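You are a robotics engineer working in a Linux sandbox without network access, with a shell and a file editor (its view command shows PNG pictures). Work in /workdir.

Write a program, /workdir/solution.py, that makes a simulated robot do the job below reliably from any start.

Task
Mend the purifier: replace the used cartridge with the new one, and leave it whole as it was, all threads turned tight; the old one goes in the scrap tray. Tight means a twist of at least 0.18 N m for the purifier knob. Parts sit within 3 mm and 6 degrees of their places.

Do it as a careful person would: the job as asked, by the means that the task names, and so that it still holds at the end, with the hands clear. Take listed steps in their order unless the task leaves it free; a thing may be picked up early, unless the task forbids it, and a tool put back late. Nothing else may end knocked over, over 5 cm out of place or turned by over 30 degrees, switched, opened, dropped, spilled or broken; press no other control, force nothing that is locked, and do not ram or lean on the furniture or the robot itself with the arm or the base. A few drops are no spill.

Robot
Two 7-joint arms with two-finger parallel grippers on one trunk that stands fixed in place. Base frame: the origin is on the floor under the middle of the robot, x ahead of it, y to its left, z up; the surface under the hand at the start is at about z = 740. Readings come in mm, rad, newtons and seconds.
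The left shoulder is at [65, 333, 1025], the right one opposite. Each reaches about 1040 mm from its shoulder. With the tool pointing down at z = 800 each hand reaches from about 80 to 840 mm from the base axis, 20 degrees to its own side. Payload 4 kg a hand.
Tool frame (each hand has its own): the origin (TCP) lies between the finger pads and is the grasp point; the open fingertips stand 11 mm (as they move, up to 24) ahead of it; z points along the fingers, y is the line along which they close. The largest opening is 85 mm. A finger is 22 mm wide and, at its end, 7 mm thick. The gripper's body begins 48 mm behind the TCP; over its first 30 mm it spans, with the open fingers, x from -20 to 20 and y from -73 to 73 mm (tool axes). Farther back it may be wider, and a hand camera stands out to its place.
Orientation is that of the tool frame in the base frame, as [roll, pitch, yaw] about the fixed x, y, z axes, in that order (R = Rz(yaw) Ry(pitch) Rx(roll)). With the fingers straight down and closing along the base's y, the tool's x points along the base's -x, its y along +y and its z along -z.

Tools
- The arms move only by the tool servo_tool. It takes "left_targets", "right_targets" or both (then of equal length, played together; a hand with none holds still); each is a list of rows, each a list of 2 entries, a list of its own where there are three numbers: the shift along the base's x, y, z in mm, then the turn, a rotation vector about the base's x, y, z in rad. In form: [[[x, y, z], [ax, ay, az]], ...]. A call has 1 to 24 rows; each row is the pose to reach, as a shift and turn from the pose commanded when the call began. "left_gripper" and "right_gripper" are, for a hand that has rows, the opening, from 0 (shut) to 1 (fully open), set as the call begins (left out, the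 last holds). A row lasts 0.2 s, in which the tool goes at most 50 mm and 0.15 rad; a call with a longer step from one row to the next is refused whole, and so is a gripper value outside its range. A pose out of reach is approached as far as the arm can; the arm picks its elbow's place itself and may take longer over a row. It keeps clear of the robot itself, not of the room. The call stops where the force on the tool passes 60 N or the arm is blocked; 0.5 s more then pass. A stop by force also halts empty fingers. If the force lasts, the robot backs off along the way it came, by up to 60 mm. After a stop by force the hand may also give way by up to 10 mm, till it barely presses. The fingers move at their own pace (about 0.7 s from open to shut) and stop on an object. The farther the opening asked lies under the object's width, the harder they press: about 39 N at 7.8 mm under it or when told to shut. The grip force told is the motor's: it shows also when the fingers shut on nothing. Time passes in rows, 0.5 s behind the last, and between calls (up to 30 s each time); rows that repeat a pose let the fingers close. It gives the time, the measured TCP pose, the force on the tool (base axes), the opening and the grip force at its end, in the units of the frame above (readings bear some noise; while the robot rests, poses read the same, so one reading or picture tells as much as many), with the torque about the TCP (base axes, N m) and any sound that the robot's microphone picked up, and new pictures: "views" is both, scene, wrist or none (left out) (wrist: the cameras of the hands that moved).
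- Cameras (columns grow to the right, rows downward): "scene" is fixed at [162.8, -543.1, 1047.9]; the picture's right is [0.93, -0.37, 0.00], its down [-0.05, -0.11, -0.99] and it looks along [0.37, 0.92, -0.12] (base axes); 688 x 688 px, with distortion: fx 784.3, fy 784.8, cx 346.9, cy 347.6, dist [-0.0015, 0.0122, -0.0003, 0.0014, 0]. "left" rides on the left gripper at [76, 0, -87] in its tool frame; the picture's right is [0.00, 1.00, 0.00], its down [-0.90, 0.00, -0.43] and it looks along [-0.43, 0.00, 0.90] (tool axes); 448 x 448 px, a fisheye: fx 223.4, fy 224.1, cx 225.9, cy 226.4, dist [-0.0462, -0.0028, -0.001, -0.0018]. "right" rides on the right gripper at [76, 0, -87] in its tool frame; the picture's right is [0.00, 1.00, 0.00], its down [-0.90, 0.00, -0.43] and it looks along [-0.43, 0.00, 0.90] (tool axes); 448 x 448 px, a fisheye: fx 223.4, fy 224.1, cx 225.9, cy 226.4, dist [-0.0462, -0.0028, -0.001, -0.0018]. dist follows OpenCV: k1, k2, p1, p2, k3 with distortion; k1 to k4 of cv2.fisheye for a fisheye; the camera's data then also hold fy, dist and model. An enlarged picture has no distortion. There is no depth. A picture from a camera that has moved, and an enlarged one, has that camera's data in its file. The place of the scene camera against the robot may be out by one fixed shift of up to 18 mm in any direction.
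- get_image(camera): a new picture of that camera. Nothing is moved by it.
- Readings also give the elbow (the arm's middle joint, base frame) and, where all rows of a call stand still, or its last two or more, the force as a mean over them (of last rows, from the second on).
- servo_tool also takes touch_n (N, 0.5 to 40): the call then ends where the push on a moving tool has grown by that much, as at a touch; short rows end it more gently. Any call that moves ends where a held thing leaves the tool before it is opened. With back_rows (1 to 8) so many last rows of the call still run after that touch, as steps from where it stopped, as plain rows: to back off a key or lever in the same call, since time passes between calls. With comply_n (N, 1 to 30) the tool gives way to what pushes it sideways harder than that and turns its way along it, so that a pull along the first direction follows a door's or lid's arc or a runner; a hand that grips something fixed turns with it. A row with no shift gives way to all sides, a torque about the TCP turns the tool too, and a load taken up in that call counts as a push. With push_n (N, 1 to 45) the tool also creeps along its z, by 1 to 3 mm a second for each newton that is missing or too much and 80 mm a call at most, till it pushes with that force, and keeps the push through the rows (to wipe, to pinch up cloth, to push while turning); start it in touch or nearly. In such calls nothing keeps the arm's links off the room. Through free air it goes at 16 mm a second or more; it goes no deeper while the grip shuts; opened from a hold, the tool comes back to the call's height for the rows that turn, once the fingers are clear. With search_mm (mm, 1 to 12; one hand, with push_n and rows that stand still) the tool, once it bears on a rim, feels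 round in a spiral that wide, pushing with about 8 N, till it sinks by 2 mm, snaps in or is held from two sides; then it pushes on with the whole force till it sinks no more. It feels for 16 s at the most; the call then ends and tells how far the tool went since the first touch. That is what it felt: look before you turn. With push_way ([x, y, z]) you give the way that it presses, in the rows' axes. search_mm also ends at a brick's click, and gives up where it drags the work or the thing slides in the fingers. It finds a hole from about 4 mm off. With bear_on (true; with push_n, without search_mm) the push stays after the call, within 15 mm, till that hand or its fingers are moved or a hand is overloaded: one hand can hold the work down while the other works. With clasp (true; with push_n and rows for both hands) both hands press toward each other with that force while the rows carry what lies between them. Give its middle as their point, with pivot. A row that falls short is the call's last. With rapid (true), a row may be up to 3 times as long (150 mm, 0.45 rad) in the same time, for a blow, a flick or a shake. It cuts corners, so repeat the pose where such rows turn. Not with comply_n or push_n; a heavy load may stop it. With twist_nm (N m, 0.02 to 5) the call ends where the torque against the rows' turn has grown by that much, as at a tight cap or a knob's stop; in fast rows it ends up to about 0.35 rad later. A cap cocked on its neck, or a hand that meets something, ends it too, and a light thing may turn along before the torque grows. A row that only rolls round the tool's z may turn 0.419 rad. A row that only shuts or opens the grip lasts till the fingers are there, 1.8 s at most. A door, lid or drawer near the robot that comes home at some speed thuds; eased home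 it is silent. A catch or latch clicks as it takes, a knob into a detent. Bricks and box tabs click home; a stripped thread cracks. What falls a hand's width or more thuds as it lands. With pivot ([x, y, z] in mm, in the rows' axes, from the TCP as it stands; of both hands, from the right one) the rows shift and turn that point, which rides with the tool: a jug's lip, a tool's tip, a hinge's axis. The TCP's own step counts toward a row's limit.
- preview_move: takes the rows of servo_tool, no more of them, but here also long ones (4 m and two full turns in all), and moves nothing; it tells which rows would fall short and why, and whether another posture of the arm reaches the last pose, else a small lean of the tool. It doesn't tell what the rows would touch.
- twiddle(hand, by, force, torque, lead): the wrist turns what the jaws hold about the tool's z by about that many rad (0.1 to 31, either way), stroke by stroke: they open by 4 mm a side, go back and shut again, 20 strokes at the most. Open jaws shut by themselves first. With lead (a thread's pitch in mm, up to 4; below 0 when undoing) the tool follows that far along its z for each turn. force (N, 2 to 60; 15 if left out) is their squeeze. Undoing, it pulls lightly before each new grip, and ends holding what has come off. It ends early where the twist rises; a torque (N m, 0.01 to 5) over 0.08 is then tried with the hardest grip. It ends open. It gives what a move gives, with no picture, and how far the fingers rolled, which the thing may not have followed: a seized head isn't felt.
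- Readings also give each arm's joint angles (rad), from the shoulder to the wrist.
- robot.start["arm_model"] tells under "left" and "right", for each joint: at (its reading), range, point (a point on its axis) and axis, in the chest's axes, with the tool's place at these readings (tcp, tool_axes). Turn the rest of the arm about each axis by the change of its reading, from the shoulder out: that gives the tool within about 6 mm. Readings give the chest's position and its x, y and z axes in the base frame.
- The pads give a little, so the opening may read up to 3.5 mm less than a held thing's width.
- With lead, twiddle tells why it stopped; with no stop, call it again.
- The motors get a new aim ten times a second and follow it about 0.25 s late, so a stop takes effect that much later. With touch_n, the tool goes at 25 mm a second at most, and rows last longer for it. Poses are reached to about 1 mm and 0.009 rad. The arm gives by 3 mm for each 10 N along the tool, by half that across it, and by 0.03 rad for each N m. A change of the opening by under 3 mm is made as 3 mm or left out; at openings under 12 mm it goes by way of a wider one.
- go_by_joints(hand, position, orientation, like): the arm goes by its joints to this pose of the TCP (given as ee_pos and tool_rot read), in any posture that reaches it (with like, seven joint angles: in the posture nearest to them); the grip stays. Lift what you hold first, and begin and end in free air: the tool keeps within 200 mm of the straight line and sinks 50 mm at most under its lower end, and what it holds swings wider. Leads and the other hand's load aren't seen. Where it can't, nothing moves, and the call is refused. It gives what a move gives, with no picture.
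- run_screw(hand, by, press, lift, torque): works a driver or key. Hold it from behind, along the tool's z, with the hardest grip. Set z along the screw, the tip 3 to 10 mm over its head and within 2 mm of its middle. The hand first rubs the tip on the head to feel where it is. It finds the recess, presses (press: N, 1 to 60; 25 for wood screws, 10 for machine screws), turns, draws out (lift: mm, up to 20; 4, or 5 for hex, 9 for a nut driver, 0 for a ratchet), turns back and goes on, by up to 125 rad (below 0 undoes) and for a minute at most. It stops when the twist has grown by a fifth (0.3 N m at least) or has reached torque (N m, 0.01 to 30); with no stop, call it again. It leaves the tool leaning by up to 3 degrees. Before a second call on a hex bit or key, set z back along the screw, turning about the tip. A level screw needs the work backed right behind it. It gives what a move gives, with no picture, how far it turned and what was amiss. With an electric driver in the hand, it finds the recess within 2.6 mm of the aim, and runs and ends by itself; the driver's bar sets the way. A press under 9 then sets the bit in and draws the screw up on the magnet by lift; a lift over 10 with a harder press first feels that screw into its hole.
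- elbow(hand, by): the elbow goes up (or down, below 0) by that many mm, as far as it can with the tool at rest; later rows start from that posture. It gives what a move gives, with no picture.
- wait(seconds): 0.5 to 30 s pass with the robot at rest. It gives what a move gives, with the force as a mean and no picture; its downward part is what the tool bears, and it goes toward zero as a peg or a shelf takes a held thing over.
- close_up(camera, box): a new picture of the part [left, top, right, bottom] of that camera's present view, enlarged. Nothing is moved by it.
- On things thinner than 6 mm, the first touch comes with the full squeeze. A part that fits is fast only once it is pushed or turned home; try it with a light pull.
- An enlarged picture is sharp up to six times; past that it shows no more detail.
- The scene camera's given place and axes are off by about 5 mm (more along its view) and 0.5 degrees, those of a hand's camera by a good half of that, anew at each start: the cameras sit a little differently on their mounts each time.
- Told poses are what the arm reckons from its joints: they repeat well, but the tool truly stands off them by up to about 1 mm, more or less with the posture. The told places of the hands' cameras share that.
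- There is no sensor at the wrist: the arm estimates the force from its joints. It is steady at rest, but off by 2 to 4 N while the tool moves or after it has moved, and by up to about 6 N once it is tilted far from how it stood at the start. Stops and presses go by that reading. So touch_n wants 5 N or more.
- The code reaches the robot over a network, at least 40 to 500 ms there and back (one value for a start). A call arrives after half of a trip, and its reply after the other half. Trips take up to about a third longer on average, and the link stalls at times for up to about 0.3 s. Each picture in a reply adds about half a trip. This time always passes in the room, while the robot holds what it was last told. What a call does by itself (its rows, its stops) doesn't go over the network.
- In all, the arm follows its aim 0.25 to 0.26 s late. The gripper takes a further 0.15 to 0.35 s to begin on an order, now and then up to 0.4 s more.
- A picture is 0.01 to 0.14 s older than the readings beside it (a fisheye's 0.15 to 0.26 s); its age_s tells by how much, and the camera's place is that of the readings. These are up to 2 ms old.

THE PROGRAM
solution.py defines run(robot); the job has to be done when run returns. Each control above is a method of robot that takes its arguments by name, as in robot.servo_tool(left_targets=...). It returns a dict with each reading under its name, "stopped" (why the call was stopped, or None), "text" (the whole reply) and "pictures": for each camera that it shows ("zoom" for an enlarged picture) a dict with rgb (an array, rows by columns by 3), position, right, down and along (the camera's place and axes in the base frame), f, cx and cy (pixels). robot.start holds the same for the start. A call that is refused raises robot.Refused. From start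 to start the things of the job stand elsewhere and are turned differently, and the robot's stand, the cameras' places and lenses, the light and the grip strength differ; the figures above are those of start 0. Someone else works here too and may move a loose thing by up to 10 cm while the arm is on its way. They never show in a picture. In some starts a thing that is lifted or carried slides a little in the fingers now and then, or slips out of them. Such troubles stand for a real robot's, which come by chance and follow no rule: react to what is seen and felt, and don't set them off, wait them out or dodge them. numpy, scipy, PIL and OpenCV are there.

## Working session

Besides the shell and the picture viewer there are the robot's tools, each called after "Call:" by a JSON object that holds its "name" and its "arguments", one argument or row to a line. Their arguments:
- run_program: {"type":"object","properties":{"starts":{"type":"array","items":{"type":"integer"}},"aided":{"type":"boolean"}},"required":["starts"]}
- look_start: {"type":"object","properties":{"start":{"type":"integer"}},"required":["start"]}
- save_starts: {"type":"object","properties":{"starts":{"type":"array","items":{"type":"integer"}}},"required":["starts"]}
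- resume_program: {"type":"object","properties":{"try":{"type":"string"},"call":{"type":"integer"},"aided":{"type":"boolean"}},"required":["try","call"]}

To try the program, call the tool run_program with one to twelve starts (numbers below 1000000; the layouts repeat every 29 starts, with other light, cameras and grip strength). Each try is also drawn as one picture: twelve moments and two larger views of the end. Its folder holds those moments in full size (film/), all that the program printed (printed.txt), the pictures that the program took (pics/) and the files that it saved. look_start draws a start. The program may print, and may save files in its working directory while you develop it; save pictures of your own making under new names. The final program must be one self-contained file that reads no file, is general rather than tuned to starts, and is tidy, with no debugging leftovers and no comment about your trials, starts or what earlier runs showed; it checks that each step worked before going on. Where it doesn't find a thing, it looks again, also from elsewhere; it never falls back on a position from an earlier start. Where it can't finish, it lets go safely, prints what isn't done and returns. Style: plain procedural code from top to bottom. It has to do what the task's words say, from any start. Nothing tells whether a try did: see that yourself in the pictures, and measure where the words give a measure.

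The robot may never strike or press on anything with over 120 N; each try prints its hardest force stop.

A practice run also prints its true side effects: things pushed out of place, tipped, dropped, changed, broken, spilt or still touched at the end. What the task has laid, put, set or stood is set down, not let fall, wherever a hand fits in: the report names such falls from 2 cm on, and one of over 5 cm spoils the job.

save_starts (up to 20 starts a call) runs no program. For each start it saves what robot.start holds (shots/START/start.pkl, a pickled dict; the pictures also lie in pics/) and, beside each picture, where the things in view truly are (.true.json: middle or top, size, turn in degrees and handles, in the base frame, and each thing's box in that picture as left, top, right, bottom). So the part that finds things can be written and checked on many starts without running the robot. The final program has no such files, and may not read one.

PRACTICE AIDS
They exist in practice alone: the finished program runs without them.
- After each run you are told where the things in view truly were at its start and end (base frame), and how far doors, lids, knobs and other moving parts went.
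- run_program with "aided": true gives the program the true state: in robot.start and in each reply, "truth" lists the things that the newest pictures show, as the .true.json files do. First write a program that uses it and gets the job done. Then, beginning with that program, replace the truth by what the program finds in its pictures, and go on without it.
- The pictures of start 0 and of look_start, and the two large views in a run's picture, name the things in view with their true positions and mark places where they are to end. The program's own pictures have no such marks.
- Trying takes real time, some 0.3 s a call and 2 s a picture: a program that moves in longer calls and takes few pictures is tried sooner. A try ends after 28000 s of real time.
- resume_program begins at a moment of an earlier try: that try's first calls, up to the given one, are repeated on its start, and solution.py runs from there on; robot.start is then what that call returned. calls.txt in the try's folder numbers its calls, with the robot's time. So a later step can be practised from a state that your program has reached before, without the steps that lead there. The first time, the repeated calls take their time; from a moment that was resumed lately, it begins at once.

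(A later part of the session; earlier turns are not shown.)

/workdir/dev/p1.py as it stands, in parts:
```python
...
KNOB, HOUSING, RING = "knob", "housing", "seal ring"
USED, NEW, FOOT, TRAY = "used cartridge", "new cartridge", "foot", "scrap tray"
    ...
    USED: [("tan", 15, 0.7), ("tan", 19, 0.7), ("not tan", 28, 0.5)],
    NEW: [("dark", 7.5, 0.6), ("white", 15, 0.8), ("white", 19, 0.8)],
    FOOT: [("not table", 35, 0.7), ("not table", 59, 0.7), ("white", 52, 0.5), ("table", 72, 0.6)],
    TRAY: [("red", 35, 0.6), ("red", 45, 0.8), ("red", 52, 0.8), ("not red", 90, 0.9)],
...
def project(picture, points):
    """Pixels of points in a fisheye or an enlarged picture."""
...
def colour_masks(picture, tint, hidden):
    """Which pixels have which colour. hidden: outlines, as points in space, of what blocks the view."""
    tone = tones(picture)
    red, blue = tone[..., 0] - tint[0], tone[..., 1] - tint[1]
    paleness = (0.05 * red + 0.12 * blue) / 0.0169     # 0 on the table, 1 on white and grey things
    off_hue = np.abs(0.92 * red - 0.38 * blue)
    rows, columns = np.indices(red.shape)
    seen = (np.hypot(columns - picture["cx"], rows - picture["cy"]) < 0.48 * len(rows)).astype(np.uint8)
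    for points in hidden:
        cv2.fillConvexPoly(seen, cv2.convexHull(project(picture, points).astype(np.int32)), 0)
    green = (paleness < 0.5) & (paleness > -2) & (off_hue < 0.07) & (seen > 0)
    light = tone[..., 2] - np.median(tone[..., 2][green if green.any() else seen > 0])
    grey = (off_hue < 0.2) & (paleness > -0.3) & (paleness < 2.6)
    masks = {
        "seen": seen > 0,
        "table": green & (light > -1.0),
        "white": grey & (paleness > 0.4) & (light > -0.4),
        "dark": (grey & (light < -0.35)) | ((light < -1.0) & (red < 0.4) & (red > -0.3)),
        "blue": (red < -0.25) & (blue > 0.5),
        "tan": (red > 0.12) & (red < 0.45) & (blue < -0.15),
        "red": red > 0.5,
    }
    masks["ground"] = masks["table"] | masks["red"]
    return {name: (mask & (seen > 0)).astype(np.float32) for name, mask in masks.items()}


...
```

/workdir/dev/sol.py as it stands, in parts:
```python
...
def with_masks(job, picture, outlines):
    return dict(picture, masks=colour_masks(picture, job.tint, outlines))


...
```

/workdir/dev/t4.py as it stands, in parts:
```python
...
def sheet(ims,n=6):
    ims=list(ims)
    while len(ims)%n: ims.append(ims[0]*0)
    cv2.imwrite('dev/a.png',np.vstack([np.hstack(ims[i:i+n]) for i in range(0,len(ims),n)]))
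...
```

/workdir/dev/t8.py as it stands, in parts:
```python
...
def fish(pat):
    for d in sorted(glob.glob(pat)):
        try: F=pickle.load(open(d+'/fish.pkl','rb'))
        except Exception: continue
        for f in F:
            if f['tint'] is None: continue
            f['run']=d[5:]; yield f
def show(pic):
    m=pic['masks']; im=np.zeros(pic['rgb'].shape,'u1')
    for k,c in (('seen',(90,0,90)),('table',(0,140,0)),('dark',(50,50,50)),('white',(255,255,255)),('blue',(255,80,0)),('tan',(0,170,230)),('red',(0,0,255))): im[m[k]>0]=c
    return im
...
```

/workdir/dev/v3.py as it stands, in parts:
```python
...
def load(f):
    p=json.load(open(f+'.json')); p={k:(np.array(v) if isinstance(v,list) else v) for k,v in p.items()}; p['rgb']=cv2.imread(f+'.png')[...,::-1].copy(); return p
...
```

```bash
cd /workdir && cat dev/hooks.py dev/build.sh dev/x2.py; ls runs; ls dev
```

```text
# ================= development hooks (not part of the final program)
import pickle as _pk, time as _tm, traceback as _tb
np.set_printoptions(precision=2, suppress=True, linewidth=220)
_LOG, _REC, _ST = [], [], dict(n=0, truth={}, clock=0)
_TN = {KNOB: 'purifier knob', HOUSING: 'purifier housing', RING: 'seal ring', USED: 'used cartridge', NEW: 'new cartridge', FOOT: 'purifier foot', TRAY: 'scrap tray'}
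def _log(*a):
    _LOG.append(f"{_ST['n']:3d} {_ST['clock']:6.1f} " + ' '.join(str(x) for x in a))
class _Robot:
    def __init__(s, r): s.r = r; s.start = r.start; s.Refused = r.Refused
    def __getattr__(s, k):
        def f(**kw):
            r = getattr(s.r, k)(**kw); _ST['n'] += 1
            T = {t['name']: t for t in r.get('truth', []) if 'centre' in t}
            if r.get('pictures'): _ST['truth'] = T
            if 'left_ee_pos' in r:
                _ST['clock'] = r['clock']; _ST['tcp'] = (r['left_ee_pos'], r['left_tool_rot'], r['left_gripper_width'])
                ex = [l[:150].split('; the commanded')[0].replace('the force on the tool changed by as much as was asked', 'TOUCH') for l in r['text'].split('\n') if l and not l.startswith(('clock', 'left_', 'right_', 'chest', 'left joints allow', 'right joints allow'))]
                o = {a: b for a, b in kw.items() if 'targets' not in a and a != 'hand'}
                _log('   ', k[:5], len(kw.get('left_targets', [])), o or '', r['left_ee_pos'], r['left_tool_rot'], 'F', r['left_force'], 'Tz', r['left_torque'][2], 'w', r['left_gripper_width'], r['left_gripper_force'], 'j7', r['left_joint angles'][6], 'el', r['left_elbow'], ex or '')
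            return r
        return f
def _true(name):
    t = _ST['truth'].get(_TN[name])
    return None if t is None else (np.array(list(t['centre'][:2]) + [t['foot_top_z'][1]], float), t['tilt'], t['yaw'])
def _wrap(fn, show):
    g = globals()[fn]
    def w(*a, **k):
        try: r = g(*a, **k)
        except Exception as e:
            _log(fn, 'raised', type(e).__name__, e); raise
        show(r, *a, **k); return r
    globals()[fn] = w
def _fit(r, picture, name, top, axes, shifts, tilts=(0.0,), held=False):
    t = _true(name); p = top + axes @ r[0][:3]
    _log('  fit', name, 'held' if held else '', r[0], 'share %.2f' % r[1], 'at', p, 'err', None if t is None else (p - t[0], t[1]))
    _REC.append(dict(n=_ST['n'], pic=picture, tcp=_ST.get('tcp'), name=name, top=top, axes=axes, tilts=tilts, held=held, res=r, true=t))
_wrap('fit_rims', _fit)
_wrap('best_match', lambda r, pics, looks, middle, reach: _log('  match', len(pics), looks[0][0], looks[-1][0], 'from', middle, reach, '->', r[0], '%.2f' % r[1]))
_FISH = []
_wrap('take_picture', lambda r, job: _FISH.append(dict(n=_ST['n'], shot=r, held=job.held, built=list(job.built), places=dict(job.places), tint=getattr(job, 'tint', None), truth=dict(_ST['truth']), tcp=_ST['tcp'])))
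_wrap('locate', lambda r, job, name, st: _log('LOCATE', name, r, 'true', _true(name)))
_wrap('solve_mount', lambda r, *a: _log('MOUNT', r[0][:3], r[0][3:] * 1000, r[1], 'miss %.2f' % r[2]))
_wrap('choose_stance', lambda r, job, top, name, *a: _log('STANCE', name, top, np.array(r)))
_wrap('see_between_fingers', lambda r, job, name, lean: _log('HOLD', name, r[0], '%.3f' % r[1]))
_wrap('survey', lambda r, job: _log('SURVEY', job.places, 'front', job.front, 'wall', job.wall, 'spout %.0f' % np.degrees(job.spout), 'true', {n: _true(n) for n in job.places}))
_wrap('bring', lambda r, job, name, goal: _log('BROUGHT', name, goal, {n: _true(n) for n in (name, FOOT)}))
_run = run
def run(robot):
    try: _run(_Robot(robot))
    except Exception: print(_tb.format_exc()[-900:]); _log(_tb.format_exc())
    open('log.txt', 'w').write('\n'.join(_LOG) + '\n'); _pk.dump(_REC, open('rec.pkl', 'wb')); _pk.dump(_FISH, open('fish.pkl', 'wb'))
#!/bin/bash
# build.sh [clean | extra files]
cd /workdir; cat dev/p1.py dev/p2.py > dev/sol.py
if [ "$1" = clean ]; then cp dev/sol.py solution.py; else cat dev/sol.py dev/hooks.py "$@" > solution.py; fi
python3 -c "import ast;ast.parse(open('solution.py').read())" && wc -l solution.py

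def _yaw(job, tag, T=''):
    job.robot.get_image(camera='left'); k = _true(KNOB); f = _true(FOOT)
    ex = [l[:60] for l in job.reading['text'].split('\n') if l and not l.startswith(('clock', 'left_', 'right_', 'chest', 'left joints allow'))]
    _log('X', tag, '%.1f' % np.degrees(hand_pose(job)[3]), 'z', job.reading['left_ee_pos'][2], 'Fz', job.reading['left_force'][2], 'T', T, 'rel', k[2] - f[2], 'foot', f[2], ex or '')
def _run(robot):
    job = new_job(robot); get_ready(job); survey(job); calibrate(job)
    push = 15 if job.places[FOOT][1] > 120 else 30
    pose = reach_round(job, KNOB, [bearing(job.places[FOOT]) + 1.2, 0.0])
    set_fingers(job, 0)
    job.reading = job.robot.servo_tool(left_targets=[[[0, 0, 0], [0, 0, 0.1 * i]] for i in (1, 2, 3, 4, 4)]); _yaw(job, 'undone')
    for i in range(34):
        T = []
        for j in range(4):
            job.reading = job.robot.servo_tool(left_targets=[[[0, 0, 0], [0, 0, -0.022 * min(k, 2) / 2]] for k in range(1, 5)], push_n=push, bear_on=True)
            T.append(job.reading['left_torque'][2])
        _yaw(job, 't', '%.2f +- %.2f' % (np.mean(T), np.std(T)))
    set_fingers(job, 60); rise(job); _yaw(job, 'end')
002_start1
004_start1
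005_start0
006_start0
007_start0
008_start0
009_start0
010_start1
010_start27
010_start6
010_start7
011_start11
011_start14
011_start16
011_start2
011_start27
011_start6
012_start0
012_start1
012_start11
012_start2
012_start27
012_start6
013_start0
013_start16
013_start27
013_start6
014_start0
014_start16
014_start27
014_start3
014_start4
014_start6
015_start0
015_start16
016_start0
016_start16
a.png
b.png
build.sh
e1.py
e2.py
e3.py
e4.py
e5.py
e6.py
e7.py
hooks.py
lib.py
m_left_0.png
m_left_12.png
m_left_24.png
m_scene_0.png
m_scene_12.png
m_scene_24.png
mont.py
p1.py
p1_old.py
p2.py
sol.py
summ.py
t1.py
t2.py
t3.py
t4.py
t5.py
t6.py
t7.py
t8.py
t9.py
v1.py
v2.py
v3.py
v4.py
v5.py
x1.py
x2.py
```

View /workdir/start0/pics/000_scene.png

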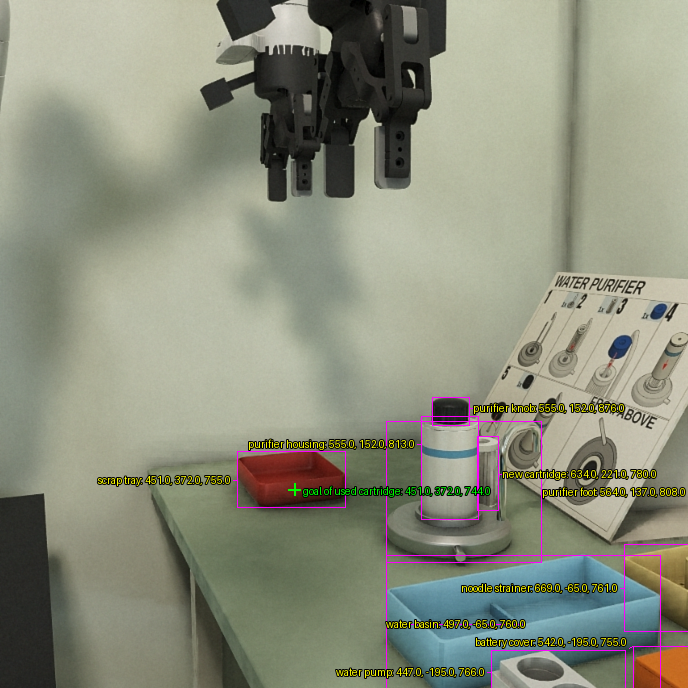

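```bash
cd /workdir && grep " X " runs/016_start0/log.txt | cut -c1-200; grep " X " runs/016_start16/log.txt | cut -c1-200; tail -n 8 runs/016_start0/log.txt | cut -c1-400; tail -n 14 runs/014_start0/log.txt | cut -c1-450
```

```text
 37   50.8 X undone 71.5 z 889.6 Fz 1.3 T  rel 23.0 foot -122.0 
 42   56.7 X t 66.2 z 889.6 Fz 13.9 T 0.04 +- 0.03 rel 18.0 foot -122.0 
 47   62.8 X t 61.6 z 889.6 Fz 15.2 T 0.02 +- 0.02 rel 13.0 foot -122.0 
 52   68.8 X t 56.6 z 889.5 Fz 14.6 T 0.02 +- 0.04 rel 9.0 foot -122.0 
 57   74.7 X t 51.5 z 889.5 Fz 14.9 T 0.10 +- 0.02 rel 5.0 foot -122.0 
 62   80.7 X t 46.4 z 889.4 Fz 15.3 T 0.16 +- 0.01 rel 0.0 foot -122.0 
 67   86.6 X t 41.7 z 889.3 Fz 12.1 T 0.18 +- 0.05 rel -4.0 foot -122.0 
 72   92.5 X t 36.8 z 889.2 Fz 15.2 T 0.23 +- 0.02 rel -8.0 foot -122.0 
 77   98.6 X t 31.8 z 889.2 Fz 16.3 T 0.26 +- 0.04 rel -13.0 foot -122.0 
 82  104.5 X t 26.8 z 888.9 Fz 12.9 T 0.24 +- 0.07 rel -16.0 foot -123.0 
 87  110.5 X t 22.0 z 888.6 Fz 15.5 T 0.39 +- 0.11 rel -19.0 foot -123.0 
 92  116.4 X t 17.2 z 888.2 Fz 15.5 T 0.36 +- 0.08 rel -23.0 foot -123.0 
 97  122.4 X t 12.2 z 887.9 Fz 15.6 T 0.38 +- 0.17 rel -27.0 foot -123.0 
102  128.4 X t 7.2 z 887.2 Fz 15.2 T 0.67 +- 0.10 rel -28.0 foot -123.0 
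107  134.4 X t 1.9 z 886.6 Fz 14.8 T 0.62 +- 0.10 rel -28.0 foot -123.0 
112  140.4 X t -2.9 z 885.7 Fz 14.8 T 0.51 +- 0.01 rel -29.0 foot -123.0 
117  146.4 X t -8.4 z 885.4 Fz 14.7 T 0.56 +- 0.06 rel -29.0 foot -123.0 
122  152.3 X t -13.6 z 885.4 Fz 14.9 T 0.49 +- 0.14 rel -29.0 foot -123.0 
127  158.3 X t -17.7 z 885.4 Fz 14.5 T 0.75 +- 0.24 rel -30.0 foot -123.0 
132  164.3 X t -22.9 z 885.4 Fz 16.7 T 0.77 +- 0.18 rel -30.0 foot -125.0 
137  170.2 X t -27.8 z 885.4 Fz 15.9 T 0.91 +- 0.16 rel -30.0 foot -126.0 
142  176.2 X t -32.8 z 885.3 Fz 15.3 T 0.87 +- 0.07 rel -31.0 foot -126.0 
147  182.2 X t -38.1 z 885.3 Fz 14.0 T 0.65 +- 0.11 rel -31.0 foot -126.0 
152  188.2 X t -43.5 z 885.3 Fz 16.2 T 0.62 +- 0.06 rel -31.0 foot -126.0 
157  194.1 X t -48.9 z 885.5 Fz 13.3 T 0.47 +- 0.17 rel -31.0 foot -126.0 
162  200.2 X t -53.0 z 885.6 Fz 13.1 T 0.72 +- 0.14 rel -32.0 foot -126.0 
167  206.3 X t -58.6 z 885.4 Fz 13.1 T 0.82 +- 0.13 rel -32.0 foot -129.0 
172  212.4 X t -63.3 z 885.4 Fz 17.7 T 0.91 +- 0.15 rel -32.0 foot -129.0 
177  218.4 X t -68.6 z 885.4 Fz 15.6 T 0.91 +- 0.04 rel -33.0 foot -129.0 
182  224.3 X t -73.8 z 885.4 Fz 13.8 T 0.64 +- 0.14 rel -33.0 foot -129.0 
187  230.3 X t -79.1 z 885.4 Fz 14.1 T 0.62 +- 0.08 rel -33.0 foot -129.0 
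192  236.3 X t -84.6 z 885.4 Fz 13.2 T 0.40 +- 0.07 rel -33.0 foot -129.0 
197  242.2 X t -89.3 z 885.6 Fz 14.3 T 0.54 +- 0.15 rel -33.0 foot -131.0 
202  248.2 X t -94.0 z 885.6 Fz 18.2 T 0.55 +- 0.23 rel -33.0 foot -133.0 
207  254.2 X t -98.6 z 885.5 Fz 12.8 T 0.61 +- 0.05 rel -33.0 foot -136.0 
210  257.3 X end -99.8 z 922.3 Fz -1.2 T  rel -33.0 foot -136.0 
 37   50.2 X undone 64.0 z 889.9 Fz -0.4 T  rel 23.0 foot -101.0 
 42   56.2 X t 59.2 z 888.5 Fz 29.7 T 0.08 +- 0.01 rel 20.0 foot -101.0 
 47   62.3 X t 54.1 z 887.5 Fz 30.4 T 0.05 +- 0.00 rel 17.0 foot -101.0 
 52   68.3 X t 49.0 z 887.3 Fz 30.1 T 0.14 +- 0.06 rel 12.0 foot -101.0 
 57   74.4 X t 44.4 z 887.3 Fz 29.4 T 0.30 +- 0.06 rel 8.0 foot -101.0 
 62   80.4 X t 39.7 z 887.3 Fz 30.4 T 0.43 +- 0.05 rel 3.0 foot -101.0 
 67   86.5 X t 34.6 z 887.3 Fz 29.7 T 0.43 +- 0.04 rel -1.0 foot -101.0 
 72   92.5 X t 29.7 z 887.2 Fz 28.9 T 0.43 +- 0.04 rel -6.0 foot -101.0 
 77   98.5 X t 24.4 z 887.2 Fz 27.9 T 0.54 +- 0.19 rel -10.0 foot -102.0 
 82  104.6 X t 19.9 z 887.2 Fz 28.8 T 0.67 +- 0.06 rel -13.0 foot -102.0 
 87  110.6 X t 15.0 z 887.2 Fz 30.5 T 0.62 +- 0.12 rel -16.0 foot -103.0 
 92  116.7 X t 10.1 z 886.9 Fz 29.9 T 0.92 +- 0.29 rel -19.0 foot -104.0 
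 97  123.0 X t 5.5 z 886.9 Fz 29.0 T 0.97 +- 0.23 rel -22.0 foot -105.0 
102  129.0 X t 1.1 z 886.9 Fz 29.2 T 1.16 +- 0.11 rel -24.0 foot -105.0 
107  135.1 X t -4.1 z 887.4 Fz 30.6 T 1.24 +- 0.04 rel -25.0 foot -106.0 
112  141.1 X t -9.6 z 887.4 Fz 28.4 T 1.05 +- 0.16 rel -26.0 foot -106.0 
117  147.2 X t -14.8 z 887.3 Fz 29.9 T 0.95 +- 0.06 rel -26.0 foot -107.0 
122  153.3 X t -20.1 z 887.2 Fz 28.4 T 0.90 +- 0.18 rel -26.0 foot -107.0 
127  159.3 X t -25.3 z 887.1 Fz 30.5 T 0.68 +- 0.08 rel -26.0 foot -107.0 
132  165.4 X t -29.1 z 887.2 Fz 30.2 T 1.08 +- 0.15 rel -27.0 foot -107.0 
137  171.4 X t -34.3 z 886.9 Fz 30.2 T 1.36 +- 0.13 rel -28.0 foot -108.0 
142  177.5 X t -39.3 z 887.1 Fz 30.6 T 1.23 +- 0.15 rel -30.0 foot -108.0 
147  183.5 X t -44.9 z 887.2 Fz 30.4 T 0.95 +- 0.16 rel -30.0 foot -109.0 
152  189.5 X t -50.0 z 887.1 Fz 30.4 T 0.97 +- 0.25 rel -30.0 foot -109.0 
157  195.6 X t -55.7 z 887.3 Fz 30.8 T 0.75 +- 0.13 rel -31.0 foot -109.0 
162  201.6 X t -61.0 z 887.4 Fz 29.6 T 0.60 +- 0.12 rel -31.0 foot -109.0 
167  207.7 X t -65.0 z 887.3 Fz 30.5 T 0.92 +- 0.12 rel -31.0 foot -109.0 
172  213.7 X t -70.4 z 887.3 Fz 32.4 T 0.93 +- 0.30 rel -31.0 foot -111.0 
177  219.8 X t -75.6 z 887.2 Fz 29.8 T 1.10 +- 0.11 rel -32.0 foot -111.0 
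182  225.8 X t -80.9 z 887.3 Fz 31.5 T 0.80 +- 0.13 rel -33.0 foot -111.0 
187  231.8 X t -85.8 z 887.3 Fz 31.7 T 0.80 +- 0.13 rel -32.0 foot -112.0 
192  237.9 X t -91.7 z 887.3 Fz 29.3 T 0.56 +- 0.05 rel -32.0 foot -112.0 
197  243.9 X t -96.0 z 887.5 Fz 31.1 T 0.66 +- 0.11 rel -32.0 foot -112.0 
202  250.0 X t -101.2 z 887.4 Fz 31.6 T 0.92 +- 0.14 rel -33.0 foot -112.0 
207  256.0 X t -106.1 z 887.4 Fz 29.3 T 0.94 +- 0.06 rel -33.0 foot -112.0 
203  249.9     servo 4 {'push_n': 15, 'bear_on': True} [553.8, 149.3, 885.6] [3.142, -0.002, -1.662] F [-4.6, -1.2, 14.9] Tz 0.56 w 36.1 37.5 j7 1.164 el [318.8, 284.9, 1352.9] 
204  251.3     servo 4 {'push_n': 15, 'bear_on': True} [553.8, 149.6, 885.6] [3.141, 0.002, -1.679] F [-6.2, 0.4, 13.2] Tz 0.68 w 36.1 37.5 j7 1.176 el [319.0, 286.1, 1353.0] 
205  252.8     servo 4 {'push_n': 15, 'bear_on': True} [553.6, 150.0, 885.5] [-3.142, -0.002, -1.7] F [-7.0, -0.6, 15.3] Tz 0.56 w 36.1 37.1 j7 1.197 el [319.9, 287.0, 1352.8] 
206  254.2     servo 4 {'push_n': 15, 'bear_on': True} [553.5, 150.2, 885.5] [-3.141, 0.0, -1.721] F [-5.7, -0.9, 12.8] Tz 0.63 w 36.1 37.6 j7 1.215 el [320.2, 288.1, 1352.9] 
207  254.2 X t -98.6 z 885.5 Fz 12.8 T 0.61 +- 0.05 rel -33.0 foot -136.0 
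208  255.9     servo 1 {'left_gripper': 0.7058823529411765} [554.7, 150.4, 879.8] [-3.141, 0.0, -1.743] F [-1.1, -1.5, 6.6] Tz 0.14 w 60.8 1.6 j7 1.232 el [323.0, 288.0, 1351.0] 
209  257.3     servo 4  [554.3, 151.6, 922.3] [-3.138, 0.002, -1.741] F [-1.1, 1.6, -1.2] Tz -0.05 w 60.0 0.0 j7 1.244 el [305.8, 293.0, 1364.2] 
210  257.3 X end -99.8 z 922.3 Fz -1.2 T  rel -33.0 foot -136.0 
240  549.2     servo 2  [554.4, 153.7, 905.8] [3.134, 0.002, -0.354] F [0.2, 1.7, -0.7] Tz 0.05 w 36.1 38.8 j7 0.11 el [287.9, 229.3, 1364.0] 
241  550.5     servo 3 {'touch_n': 7.0} [554.5, 153.0, 900.7] [-3.138, -0.007, -0.354] F [-0.6, 0.5, 0.0] Tz -0.01 w 36.1 38.8 j7 0.103 el [288.1, 227.1, 1363.1] 
242  552.5     servo 10 {'touch_n': 7.0} [554.2, 152.4, 897.0] [-3.14, -0.007, -0.354] F [-0.3, 1.2, 0.6] Tz 0.04 w 36.1 39.1 j7 0.105 el [288.9, 227.1, 1361.9] ['stopped in row 7 (left hand): TOUCH']
243  554.0     servo 8 {'touch_n': 7.0} [554.2, 152.4, 897.0] [-3.141, -0.007, -0.354] F [-0.3, 1.3, 0.5] Tz 0.03 w 36.1 38.7 j7 0.105 el [288.9, 227.1, 1361.9] ['stopped in row 5 (left hand): TOUCH']
244  604.5     twidd 0 {'by': 12.566370614359172, 'force': 20, 'torque': 0.3, 'lead': 1.25} [555.2, 152.0, 896.3] [-3.131, -0.005, 2.786] F [-0.1, 1.1, 0.1] Tz 0.02 w 54.0 0.0 j7 2.714 el [355.8, 365.0, 1322.0] ['fingers rolled: 12.566', 'strokes: 5']
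245  605.5     servo 2  [554.0, 152.0, 894.1] [3.138, 0.0, 2.786] F [-0.6, 1.3, 0.7] Tz 0.04 w 54.0 0.0 j7 2.698 el [353.9, 363.0, 1323.8] 
246  668.5     twidd 0 {'by': 12.566370614359172, 'force': 20, 'torque': 0.3, 'lead': 1.25} [555.6, 152.1, 893.7] [3.135, 0.005, 2.784] F [-0.5, 1.5, 0.5] Tz -0.04 w 53.6 0.1 j7 2.679 el [357.8, 367.0, 1320.0] ['fingers rolled: 12.566', 'strokes: 5']
247  669.6     servo 2  [554.2, 152.6, 891.8] [-3.14, -0.005, 2.784] F [-1.1, 0.3, -0.4] Tz -0.04 w 53.6 0.0 j7 2.686 el [359.0, 368.1, 1318.0] 
248  730.6     twidd 0 {'by': 12.566370614359172, 'force': 20, 'torque': 0.3, 'lead': 1.25} [555.4, 151.3, 891.9] [3.128, 0.005, 2.78] F [-0.6, 0.0, 0.5] Tz 0.03 w 54.0 0.0 j7 2.67 el [359.1, 365.9, 1319.3] ['fingers rolled: 12.566', 'strokes: 5']
249  731.6     servo 2  [554.9, 151.8, 890.0] [-3.138, -0.005, 2.781] F [-1.4, 1.8, -0.5] Tz 0.06 w 54.0 0.0 j7 2.684 el [361.1, 369.0, 1315.9] 
250  754.2     twidd 0 {'by': 12.566370614359172, 'force': 20, 'torque': 0.3, 'lead': 1.25} [555.0, 152.3, 890.7] [-3.14, 0.002, -0.515] F [-0.2, 0.9, -0.6] Tz 0.01 w 53.6 0.0 j7 0.119 el [307.1, 262.0, 1359.0] ['fingers rolled: 0.035', 'strokes: 2', 'stopped: the twist at the wrist rose to the torque asked for']
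251  755.5     servo 1 {'left_gripper': 0.7058823529411765} [555.0, 152.3, 890.7] [-3.14, 0.002, -0.515] F [-0.3, 0.9, -0.5] Tz 0.01 w 60.0 0.0 j7 0.119 el [307.1, 262.0, 1359.0] 
252  756.7     servo 3  [554.9, 152.5, 925.2] [-3.14, 0.002, -0.515] F [-0.2, 1.7, -1.1] Tz -0.05 w 59.7 0.0 j7 0.122 el [294.8, 266.1, 1368.0] 
252  756.7 BROUGHT knob foot {'knob': (array([555., 153., 923.]), 0, -61.0), 'foot': (array([564., 137., 875.]), 0, -122.0)}
```

```bash
cd /workdir && cat dev/x1.py; grep " X " runs/015_start0/log.txt | cut -c1-200 | head -60; ls runs/014_start0; cat runs/014_start0/printed.txt | head; cat runs/014_start0/*.txt | grep -i -n "thread\|tight\|went" | head
```

```text
def _yaw(job, tag):
    job.robot.get_image(camera='left'); k = _true(KNOB); f = _true(FOOT); h = _true(HOUSING)
    _log('X', tag, 'heading %.1f' % np.degrees(hand_pose(job)[3]), 'Tz', job.reading['left_torque'][2], 'knob', k and (k[0][2], k[2]), 'foot', f and f[2], 'housing', h and h[2], job.reading['text'].split('\n')[-3:] if 'twid' in tag else '')
def _turn(job, a):
    job.reading = job.robot.servo_tool(left_targets=[[[0, 0, 0], [0, 0, a]]] * 4)
def _run(robot):
    job = new_job(robot); get_ready(job); survey(job); calibrate(job)
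    pose = reach_round(job, KNOB, [bearing(job.places[FOOT]) - 0.3, 0.0])
    _yaw(job, 'start'); set_fingers(job, 0); _yaw(job, 'shut')
    for i in range(8): _turn(job, 0.015); _yaw(job, 'undo')
    _turn(job, 0.4); _turn(job, 0.4); _yaw(job, 'undo')
    for i in range(2):
        job.reading = job.robot.twiddle(hand='left', by=2 * np.pi, force=20, torque=0.3, lead=PITCH); _yaw(job, 'twid 0.3')
    go(job, np.append(pose[:3], [hand_pose(job)[3], 0])); set_fingers(job, 0); _yaw(job, 'shut')
    for i in range(8): _turn(job, 0.015); _yaw(job, 'undo')
    _turn(job, 0.3); _yaw(job, 'undo')
    for i in range(24): _turn(job, -0.03); _yaw(job, 'tighten')
    set_fingers(job, 60); rise(job); _yaw(job, 'end')
 35   48.9 X start heading -37.8 Tz 0.08 knob (np.float64(888.0), -122.0) foot -122.0 housing -122.0 
 37   51.5 X shut heading -37.8 Tz 0.09 knob (np.float64(888.0), -122.0) foot -122.0 housing -122.0 
 39   53.1 X undo heading -36.9 Tz 0.07 knob (np.float64(888.0), -122.0) foot -122.0 housing -122.0 
 41   54.8 X undo heading -36.0 Tz 0.01 knob (np.float64(888.0), -121.0) foot -122.0 housing -122.0 
 43   56.4 X undo heading -35.1 Tz 0.11 knob (np.float64(888.0), -120.0) foot -122.0 housing -122.0 
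 45   58.1 X undo heading -34.4 Tz 0.05 knob (np.float64(888.0), -119.0) foot -122.0 housing -122.0 
 47   59.7 X undo heading -33.4 Tz 0.05 knob (np.float64(888.0), -118.0) foot -122.0 housing -122.0 
 49   61.4 X undo heading -32.4 Tz 0.07 knob (np.float64(888.0), -117.0) foot -122.0 housing -122.0 
 51   63.0 X undo heading -31.9 Tz 0.09 knob (np.float64(888.0), -116.0) foot -122.0 housing -122.0 
 53   64.7 X undo heading -30.8 Tz 0.08 knob (np.float64(888.0), -115.0) foot -122.0 housing -122.0 
 56   67.9 X undo heading 14.9 Tz -0.03 knob (np.float64(888.0), -70.0) foot -122.0 housing -122.0 
 58   83.0 X twid 0.3 heading -68.8 Tz 0.02 knob (np.float64(888.0), -144.0) foot -123.0 housing -123.0 ['fingers rolled: 1.239', 'strokes: 3', 'stopped: the twist at the wrist rose to the torque aske
 60   96.2 X twid 0.3 heading -71.1 Tz 0.06 knob (np.float64(888.0), -147.0) foot -124.0 housing -124.0 ['fingers rolled: 0.017', 'strokes: 2', 'stopped: the twist at the wrist rose to the torque aske
 63   99.6 X shut heading -71.2 Tz -0.15 knob (np.float64(888.0), -147.0) foot -124.0 housing -124.0 
 65  101.3 X undo heading -70.7 Tz 0.06 knob (np.float64(888.0), -146.0) foot -124.0 housing -124.0 
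 67  102.9 X undo heading -69.9 Tz -0.39 knob (np.float64(888.0), -146.0) foot -123.0 housing -123.0 
 69  104.5 X undo heading -69.1 Tz -0.45 knob (np.float64(888.0), -145.0) foot -122.0 housing -122.0 
 71  106.2 X undo heading -68.1 Tz 0.08 knob (np.float64(888.0), -144.0) foot -122.0 housing -122.0 
 73  107.8 X undo heading -67.3 Tz 0.01 knob (np.float64(888.0), -143.0) foot -121.0 housing -121.0 
 75  109.4 X undo heading -66.3 Tz 0.0 knob (np.float64(888.0), -142.0) foot -121.0 housing -121.0 
 77  111.1 X undo heading -65.6 Tz -0.28 knob (np.float64(888.0), -142.0) foot -120.0 housing -120.0 
 79  112.7 X undo heading -64.7 Tz -0.2 knob (np.float64(888.0), -141.0) foot -119.0 housing -119.0 
 81  114.4 X undo heading -47.3 Tz -0.15 knob (np.float64(888.0), -124.0) foot -119.0 housing -119.0 
 83  116.2 X tighten heading -48.6 Tz 0.17 knob (np.float64(888.0), -125.0) foot -119.0 housing -119.0 
 85  117.8 X tighten heading -50.6 Tz 0.28 knob (np.float64(888.0), -127.0) foot -119.0 housing -119.0 
 87  119.5 X tighten heading -52.1 Tz 0.23 knob (np.float64(888.0), -128.0) foot -119.0 housing -119.0 
 89  121.1 X tighten heading -53.7 Tz 0.27 knob (np.float64(888.0), -130.0) foot -119.0 housing -119.0 
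 91  122.8 X tighten heading -55.4 Tz 0.39 knob (np.float64(888.0), -131.0) foot -119.0 housing -119.0 
 93  124.4 X tighten heading -57.4 Tz 0.34 knob (np.float64(888.0), -133.0) foot -119.0 housing -119.0 
 95  126.1 X tighten heading -59.2 Tz -0.14 knob (np.float64(888.0), -135.0) foot -119.0 housing -119.0 
 97  127.8 X tighten heading -60.8 Tz 0.09 knob (np.float64(888.0), -136.0) foot -120.0 housing -120.0 
 99  129.6 X tighten heading -62.2 Tz 0.39 knob (np.float64(888.0), -138.0) foot -121.0 housing -121.0 
101  131.2 X tighten heading -64.2 Tz 0.1 knob (np.float64(888.0), -139.0) foot -122.0 housing -122.0 
103  132.9 X tighten heading -65.8 Tz 0.18 knob (np.float64(888.0), -141.0) foot -123.0 housing -123.0 
105  134.6 X tighten heading -67.7 Tz 0.13 knob (np.float64(888.0), -143.0) foot -124.0 housing -124.0 
107  136.2 X tighten heading -69.4 Tz 0.13 knob (np.float64(888.0), -144.0) foot -125.0 housing -125.0 
109  137.8 X tighten heading -70.8 Tz -0.01 knob (np.float64(888.0), -145.0) foot -126.0 housing -126.0 
111  139.5 X tighten heading -72.8 Tz 0.07 knob (np.float64(888.0), -147.0) foot -127.0 housing -127.0 
113  141.2 X tighten heading -74.6 Tz -0.04 knob (np.float64(888.0), -149.0) foot -128.0 housing -128.0 
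115  142.8 X tighten heading -76.3 Tz 0.09 knob (np.float64(888.0), -151.0) foot -130.0 housing -130.0 
117  144.5 X tighten heading -77.9 Tz 0.14 knob (np.float64(888.0), -152.0) foot -131.0 housing -131.0 
119  146.1 X tighten heading -79.5 Tz 0.12 knob (np.float64(888.0), -154.0) foot -132.0 housing -132.0 
121  147.8 X tighten heading -81.4 Tz 0.26 knob (np.float64(888.0), -156.0) foot -133.0 housing -133.0 
123  149.4 X tighten heading -82.9 Tz 0.48 knob (np.float64(888.0), -157.0) foot -134.0 housing -134.0 
125  151.1 X tighten heading -84.9 Tz 0.19 knob (np.float64(888.0), -159.0) foot -136.0 housing -136.0 
127  152.7 X tighten heading -86.5 Tz 0.19 knob (np.float64(888.0), -160.0) foot -138.0 housing -138.0 
129  154.4 X tighten heading -87.9 Tz 0.04 knob (np.float64(888.0), -162.0) foot -139.0 housing -139.0 
132  157.0 X end heading -88.4 Tz -0.09 knob (np.float64(888.0), -162.0) foot -139.0 housing -139.0 
calls.txt
film
film.png
fish.pkl
log.txt
pics
printed.txt
rec.pkl
solution.py
Setback: the seal ring didn't come to rest where it should (-4 mm off)
Done.
301: 42  284.1     twidd 0 {'by': -12.566370614359172, 'force': 20, 'lead': -1.25} [554.7, 152.2, 902.2] [-3.14, -0.002, -3.122] F [-0.9, 0.5, -1.4] Tz -0.01 w 36.9 39.2 j7 -3.002 el [264.0, 111.9, 1321.0] ['fingers rolled: -4.712', 'strokes: 3', 'stopped: it has come off its thread and is still held']
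```

```bash
cd /workdir && cat dev/t8.py dev/t1.py dev/t4.py dev/t9.py; nproc; free -g
```

```text
from t4 import *
TN={KNOB:'purifier knob',HOUSING:'purifier housing',RING:'seal ring',USED:'used cartridge',NEW:'new cartridge',TRAY:'scrap tray'}
def fish(pat):
    for d in sorted(glob.glob(pat)):
        try: F=pickle.load(open(d+'/fish.pkl','rb'))
        except Exception: continue
        for f in F:
            if f['tint'] is None: continue
            f['run']=d[5:]; yield f
def show(pic):
    m=pic['masks']; im=np.zeros(pic['rgb'].shape,'u1')
    for k,c in (('seen',(90,0,90)),('table',(0,140,0)),('dark',(50,50,50)),('white',(255,255,255)),('blue',(255,80,0)),('tan',(0,170,230)),('red',(0,0,255))): im[m[k]>0]=c
    return im
if __name__=='__main__':
  acc={}; ims=[]; got=set()
  for f in fish(sys.argv[1]):
    cam=f['shot'][0]['position']
    if abs(f['tcp'][0][2]-1060)<3: continue
    name=min(f['places'],key=lambda n:np.linalg.norm(f['places'][n][:2]-cam[:2])+(n==TRAY)*8)
    if np.linalg.norm(f['places'][name][:2]-cam[:2])>12: continue
    job=SimpleNamespace(**f); pic=with_masks(job,*f['shot']); L=looks_of(job,name)
    xy,s=best_match([pic],L,f['places'][name],40); key=(name,f['built'][-1] if name==FOOT and f['built'] else '')
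    parts=[match([pic],[(l[0],l[1],1.0,l[3])],f['places'][name][None])[0]/1.05 for l in L]
    acc.setdefault(key,[]).append([s,np.linalg.norm(xy-f['places'][name][:2])]+parts)
    if s<.85 and (f['run'],key) not in got: got.add((f['run'],key)); ims+=[cv2.resize(x[30:260,110:340],(300,300)) for x in (pic['rgb'][...,::-1],show(pic))]
  for k,v in acc.items(): v=np.array(v); print(k,len(v),'min %.2f'%v[:,0].min(),'off %.1f'%v[:,1].max(),v[:,2:].min(0))
  if ims: sheet(ims[:12])
import sys,pickle,glob,time; sys.path.insert(0,'dev')
from sol import *
np.set_printoptions(precision=2,suppress=True,linewidth=200)
def hand(pic):
    A=np.stack([pic['right'],pic['down'],pic['along']],1); M=np.array([[0,1,0],[-.903,0,-.43],[-.43,0,.903]]).T
    R=A@M.T; p=pic['position']-R@CAMERA
    return [p+lattice([-20, 14], np.linspace(-75, 75, 7), [-80, -30, 24])@R.T]
ims=[]
for d in sorted(glob.glob('runs/011_*')):
    D=pickle.load(open(d+'/data.pkl','rb')); T=D['T']; t=time.time()
    job=SimpleNamespace(held=None,built=[USED,RING,HOUSING,KNOB]); job.places={n:np.array([0,0,TABLE+PARTS[n].height]) for n in (FOOT,NEW,TRAY)}
    job.tint=table_tint(D['survey']); pics=[with_masks(job,p,hand(p)) for p in D['survey']]
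    job.free,job.front,job.wall=map_table(pics)
    xy=GRID[::2,::2].reshape(-1,2); out=[]
    for n,tn in ((FOOT,'purifier knob'),(NEW,'new cartridge'),(TRAY,'scrap tray')):
        L=looks_of(job,n); p,s=best_match(pics,L,job.places[n],1300); e=p[:2]-T[tn]['centre'][:2]; job.places[n][:2]=p
        sc=match(pics,L,xy); far=np.linalg.norm(xy-T[tn]['centre'][:2],axis=1)>50
        out.append(f'{n[:4]} {e} {s:.2f}/{sc[far].max():.2f}')
    job.spout=spout_angle(pics,job.places[FOOT])
    print(d[9:],*out,job.front,job.wall,'t %.1f'%(time.time()-t))
    st=[np.array(choose_stance(job,place_of(job,n),n)) for n in (HOUSING,RING,USED,NEW)]
    for n in (KNOB,HOUSING,RING):
        job.built.pop(); job.held=n; top=at_height(parking_spot(job,n),TABLE+PARTS[n].height); st.append(np.array(choose_stance(job,top,n,[0]))); job.places[n]=top
    job.held=USED; st.append(np.array(choose_stance(job,at_height(job.places[TRAY],824),USED,[0]))); print('    ',*st,'t %.1f'%(time.time()-t))
    im=np.dstack([np.clip(height_map(job),0,255)]*3).astype('u1'); im[job.free&(im[...,0]==0)]=(0,70,0); ims.append(im[::-1,::-1])
cv2.imwrite('dev/a.png',np.hstack(ims))
import sys,pickle,glob,time; sys.path.insert(0,'dev')
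import sol; from sol import *
np.set_printoptions(precision=2,suppress=True,linewidth=200)
def recs(pat):
    out=[]
    for d in sorted(glob.glob(pat)):
        try: R=pickle.load(open(d+'/rec.pkl','rb'))
        except Exception: continue
        for r in R: r['run']=d[5:]; out.append(r)
    return out
def draw(r,found=None,sz=300):
    f=r['res'][0] if found is None else found
    im=r['pic']['rgb'][...,::-1].copy()
    for rad,dep,side in sol.RIMS[r['name']]:
        m=rad*circle(36)+dep*UP
        p=project(r['pic'],r['top']+(m*[1,-1,-1]@tool_axes(0,f[3])+f[:3])@r['axes'].T)
        for q in p: cv2.circle(im,(int(round(q[0])),int(round(q[1]))),1,(0,0,255),-1)
    im=cv2.resize(im,(sz,sz),interpolation=cv2.INTER_AREA); cv2.putText(im,f"{r['run']} {r['n']}",(3,14),0,.45,(255,0,255),1); return im
def sheet(ims,n=6):
    ims=list(ims)
    while len(ims)%n: ims.append(ims[0]*0)
    cv2.imwrite('dev/a.png',np.vstack([np.hstack(ims[i:i+n]) for i in range(0,len(ims),n)]))
if __name__=='__main__':
    R=[r for r in recs('runs/013_*') if r['held'] and r['name']!=KNOB]; seen=set(); S=[]
    for r in R:
        k=(r['run'],r['name'],r['res'][1]<.45,r['tcp'][2]>2*PARTS[r['name']].radius+5)
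        if k not in seen: seen.add(k); S.append(r)
    S=[r for r in S if r['res'][1]<.7][:18]
    sheet([draw(r) for r in S])
from t8 import *
acc={}
for f in fish(sys.argv[1]):
    pic=f['shot'][0]; job=SimpleNamespace(**f); tone=tones(pic); m=colour_masks(pic,f['tint'],f['shot'][1])
    L=np.median(tone[...,2][m['table']>0])
    for name in (RING,USED,KNOB,HOUSING,NEW):
        t=f['truth'].get(TN[name])
        if t is None or f['held']==name or (name in f['built'] and f['built'][-1]!=name): continue
        top=np.array(list(t['centre'][:2])+[t['foot_top_z'][1]-(3 if name==KNOB else 0)])
        px=project(pic,top+circle(16)*{RING:13,USED:17,KNOB:10,HOUSING:20,NEW:17}[name])[None]
        if sample(m['seen'],px).min()<1: continue
        v=np.median(sample(tone,px)[0],0)-np.append(f['tint'],L); acc.setdefault(name,[]).append(v)
for k,v in acc.items(): print(k,len(v)); print(np.percentile(v,[0,3,50,97,100],axis=0).T)
2
               total        used        free      shared  buff/cache   available
Mem:               3           0           3           0           0           3
Swap:              0           0           0
```

```bash
cd /workdir && python3 - <<'E'
import re
s=open('dev/p1.py').read()
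s=s.replace('''FOOT: [("not table", 35, 0.7), ("not table", 59, 0.7), ("white", 52, 0.5), ("table", 72, 0.6)],''','''FOOT: [("not table", 25, 0.6), ("not table", 42, 0.6), ("white", 52, 0.5), ("table", 72, 0.6)],''')
s=s.replace('''"blue": (red < -0.25) & (blue > 0.5),''','''"blue": (red < 0.05) & (blue - red > 0.4),''')
s=s.replace('''NEW: [("dark", 7.5, 0.6), ("white", 15, 0.8)''','''NEW: [("dark", 7.5, 0.5), ("white", 15, 0.8)''')
open('dev/p1.py','w').write(s)
E
dev/build.sh; python3 dev/t9.py 'runs/01[2-6]_*'; python3 dev/t8.py 'runs/01[2-6]_*'; python3 dev/t1.py | grep -v "^    "; python3 - <<'E'
import json,glob
s=set()
for f in glob.glob('/workdir/shots/*/pics/*scene*.true.json'):
    d=json.load(open(f)); d=d if isinstance(d,list) else d.get('things',d)
    for t in d:
        if 'cartridge' in t['name']: s.add((t['name'],t.get('tilt'),tuple(t.get('foot_top_z',[]))))
print(s)
E
```

```text
854 solution.py
knob 92
[[ 0.01  0.02  0.05  0.07  0.07]
 [ 0.06  0.07  0.1   0.12  0.12]
 [-1.09 -1.08 -0.93 -0.69 -0.47]]
new cartridge 74
[[0.04 0.04 0.05 0.07 0.07]
 [0.1  0.11 0.14 0.16 0.17]
 [0.3  0.3  0.4  0.52 0.53]]
housing 78
[[0.04 0.04 0.06 0.07 0.08]
 [0.09 0.09 0.14 0.15 0.15]
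 [0.27 0.3  0.39 0.54 0.59]]
seal ring 74
[[-0.55 -0.54 -0.49 -0.07 -0.04]
 [ 0.35  0.37  0.6   0.68  0.68]
 [-0.51 -0.46 -0.29  0.06  0.13]]
used cartridge 36
[[ 0.18  0.18  0.2   0.23  0.23]
 [-0.3  -0.3  -0.27 -0.23 -0.23]
 [-0.49 -0.43 -0.14  0.01  0.02]]
('foot', 'knob') 20 min 1.03 off 5.2 [0.58 0.57 0.74 0.9  0.88 0.65 0.98]
('knob', '') 11 min 1.05 off 6.3 [0.98 0.82 0.71 1.   1.  ]
('foot', 'housing') 16 min 1.05 off 3.2 [1.   1.   0.96 0.92 1.   1.  ]
('housing', '') 11 min 1.05 off 1.4 [1. 1. 1. 1.]
('foot', 'seal ring') 20 min 1.04 off 1.6 [1.   0.73 0.9  0.92 1.   1.   1.  ]
('seal ring', '') 10 min 1.05 off 2.2 [1. 1. 1. 1. 1.]
('foot', 'used cartridge') 5 min 1.04 off 1.3 [1.   0.83 1.   0.92 1.   1.   1.  ]
('scrap tray', '') 5 min 1.05 off 6.8 [1.   1.   0.91 1.  ]
('used cartridge', '') 5 min 1.05 off 1.9 [1. 1. 1. 1. 1.]
('new cartridge', '') 6 min 1.04 off 5.4 [0.44 0.99 0.64 0.78 0.71]
('foot', '') 5 min 1.03 off 5.2 [0.68 0.73 0.9  0.92]
('foot', 'new cartridge') 11 min 1.04 off 1.6 [1.   0.84 1.   0.92 1.   1.   1.  ]
start11 foot [-4.   1.2] 0.98/0.24 new  [-1.94 -1.92] 1.02/0.36 scra [-0.27 -7.22] 1.05/0.45 396.0 598.0 t 2.3
start14 foot [-3.31  2.53] 0.99/0.24 new  [-0.46 -2.03] 1.02/0.46 scra [ 0.32 -6.34] 1.05/0.47 399.0 598.0 t 2.2
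start16 foot [ 2.31 -0.65] 1.01/0.61 new  [-0.67 -3.84] 1.01/0.34 scra [ 0.05 -6.74] 1.05/0.50 348.0 487.0 t 2.0
start2 foot [4.93 3.38] 1.02/0.47 new  [-1.61 -0.66] 1.02/0.44 scra [ 3.89 -6.12] 1.05/0.36 312.0 487.0 t 2.2
start27 foot [3.52 1.84] 1.01/0.21 new  [5.44 1.65] 1.02/0.45 scra [5.61 1.14] 1.05/0.49 399.0 610.0 t 2.1
start6 foot [ 2.84 11.17] 1.02/0.44 new  [-1.7   0.64] 1.03/0.29 scra [ 1.03 -1.16] 1.05/0.69 312.0 490.0 t 2.0
{('new cartridge', 0, (740.0, 820.0))}
```

```bash
cd /workdir && sed -i 's/"blue": (red < 0.05) & (blue - red > 0.4),/"blue": (red < 0.1) \& (blue - red > 0.28),/' dev/p1.py && dev/build.sh && cat > dev/t10.py <<'E'
from t8 import *
ims=[];got=set()
for f in fish(sys.argv[1]):
    cam=f['shot'][0]['position']
    for name in (NEW,RING):
        if name not in f['places'] or np.linalg.norm(f['places'][name][:2]-cam[:2])>12 or (f['run'],name) in got: continue
        got.add((f['run'],name)); job=SimpleNamespace(**f); pic=with_masks(job,*f['shot']); c=project(pic,f['places'][name]).astype(int)
        ims+=[cv2.resize(x[c[1]-50:c[1]+50,c[0]-50:c[0]+50],(200,200)) for x in (pic['rgb'][...,::-1],show(pic))]
sheet(ims[:32],8)
E
python3 dev/t10.py 'runs/01[2-6]_*'
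```

```text
854 solution.py
```

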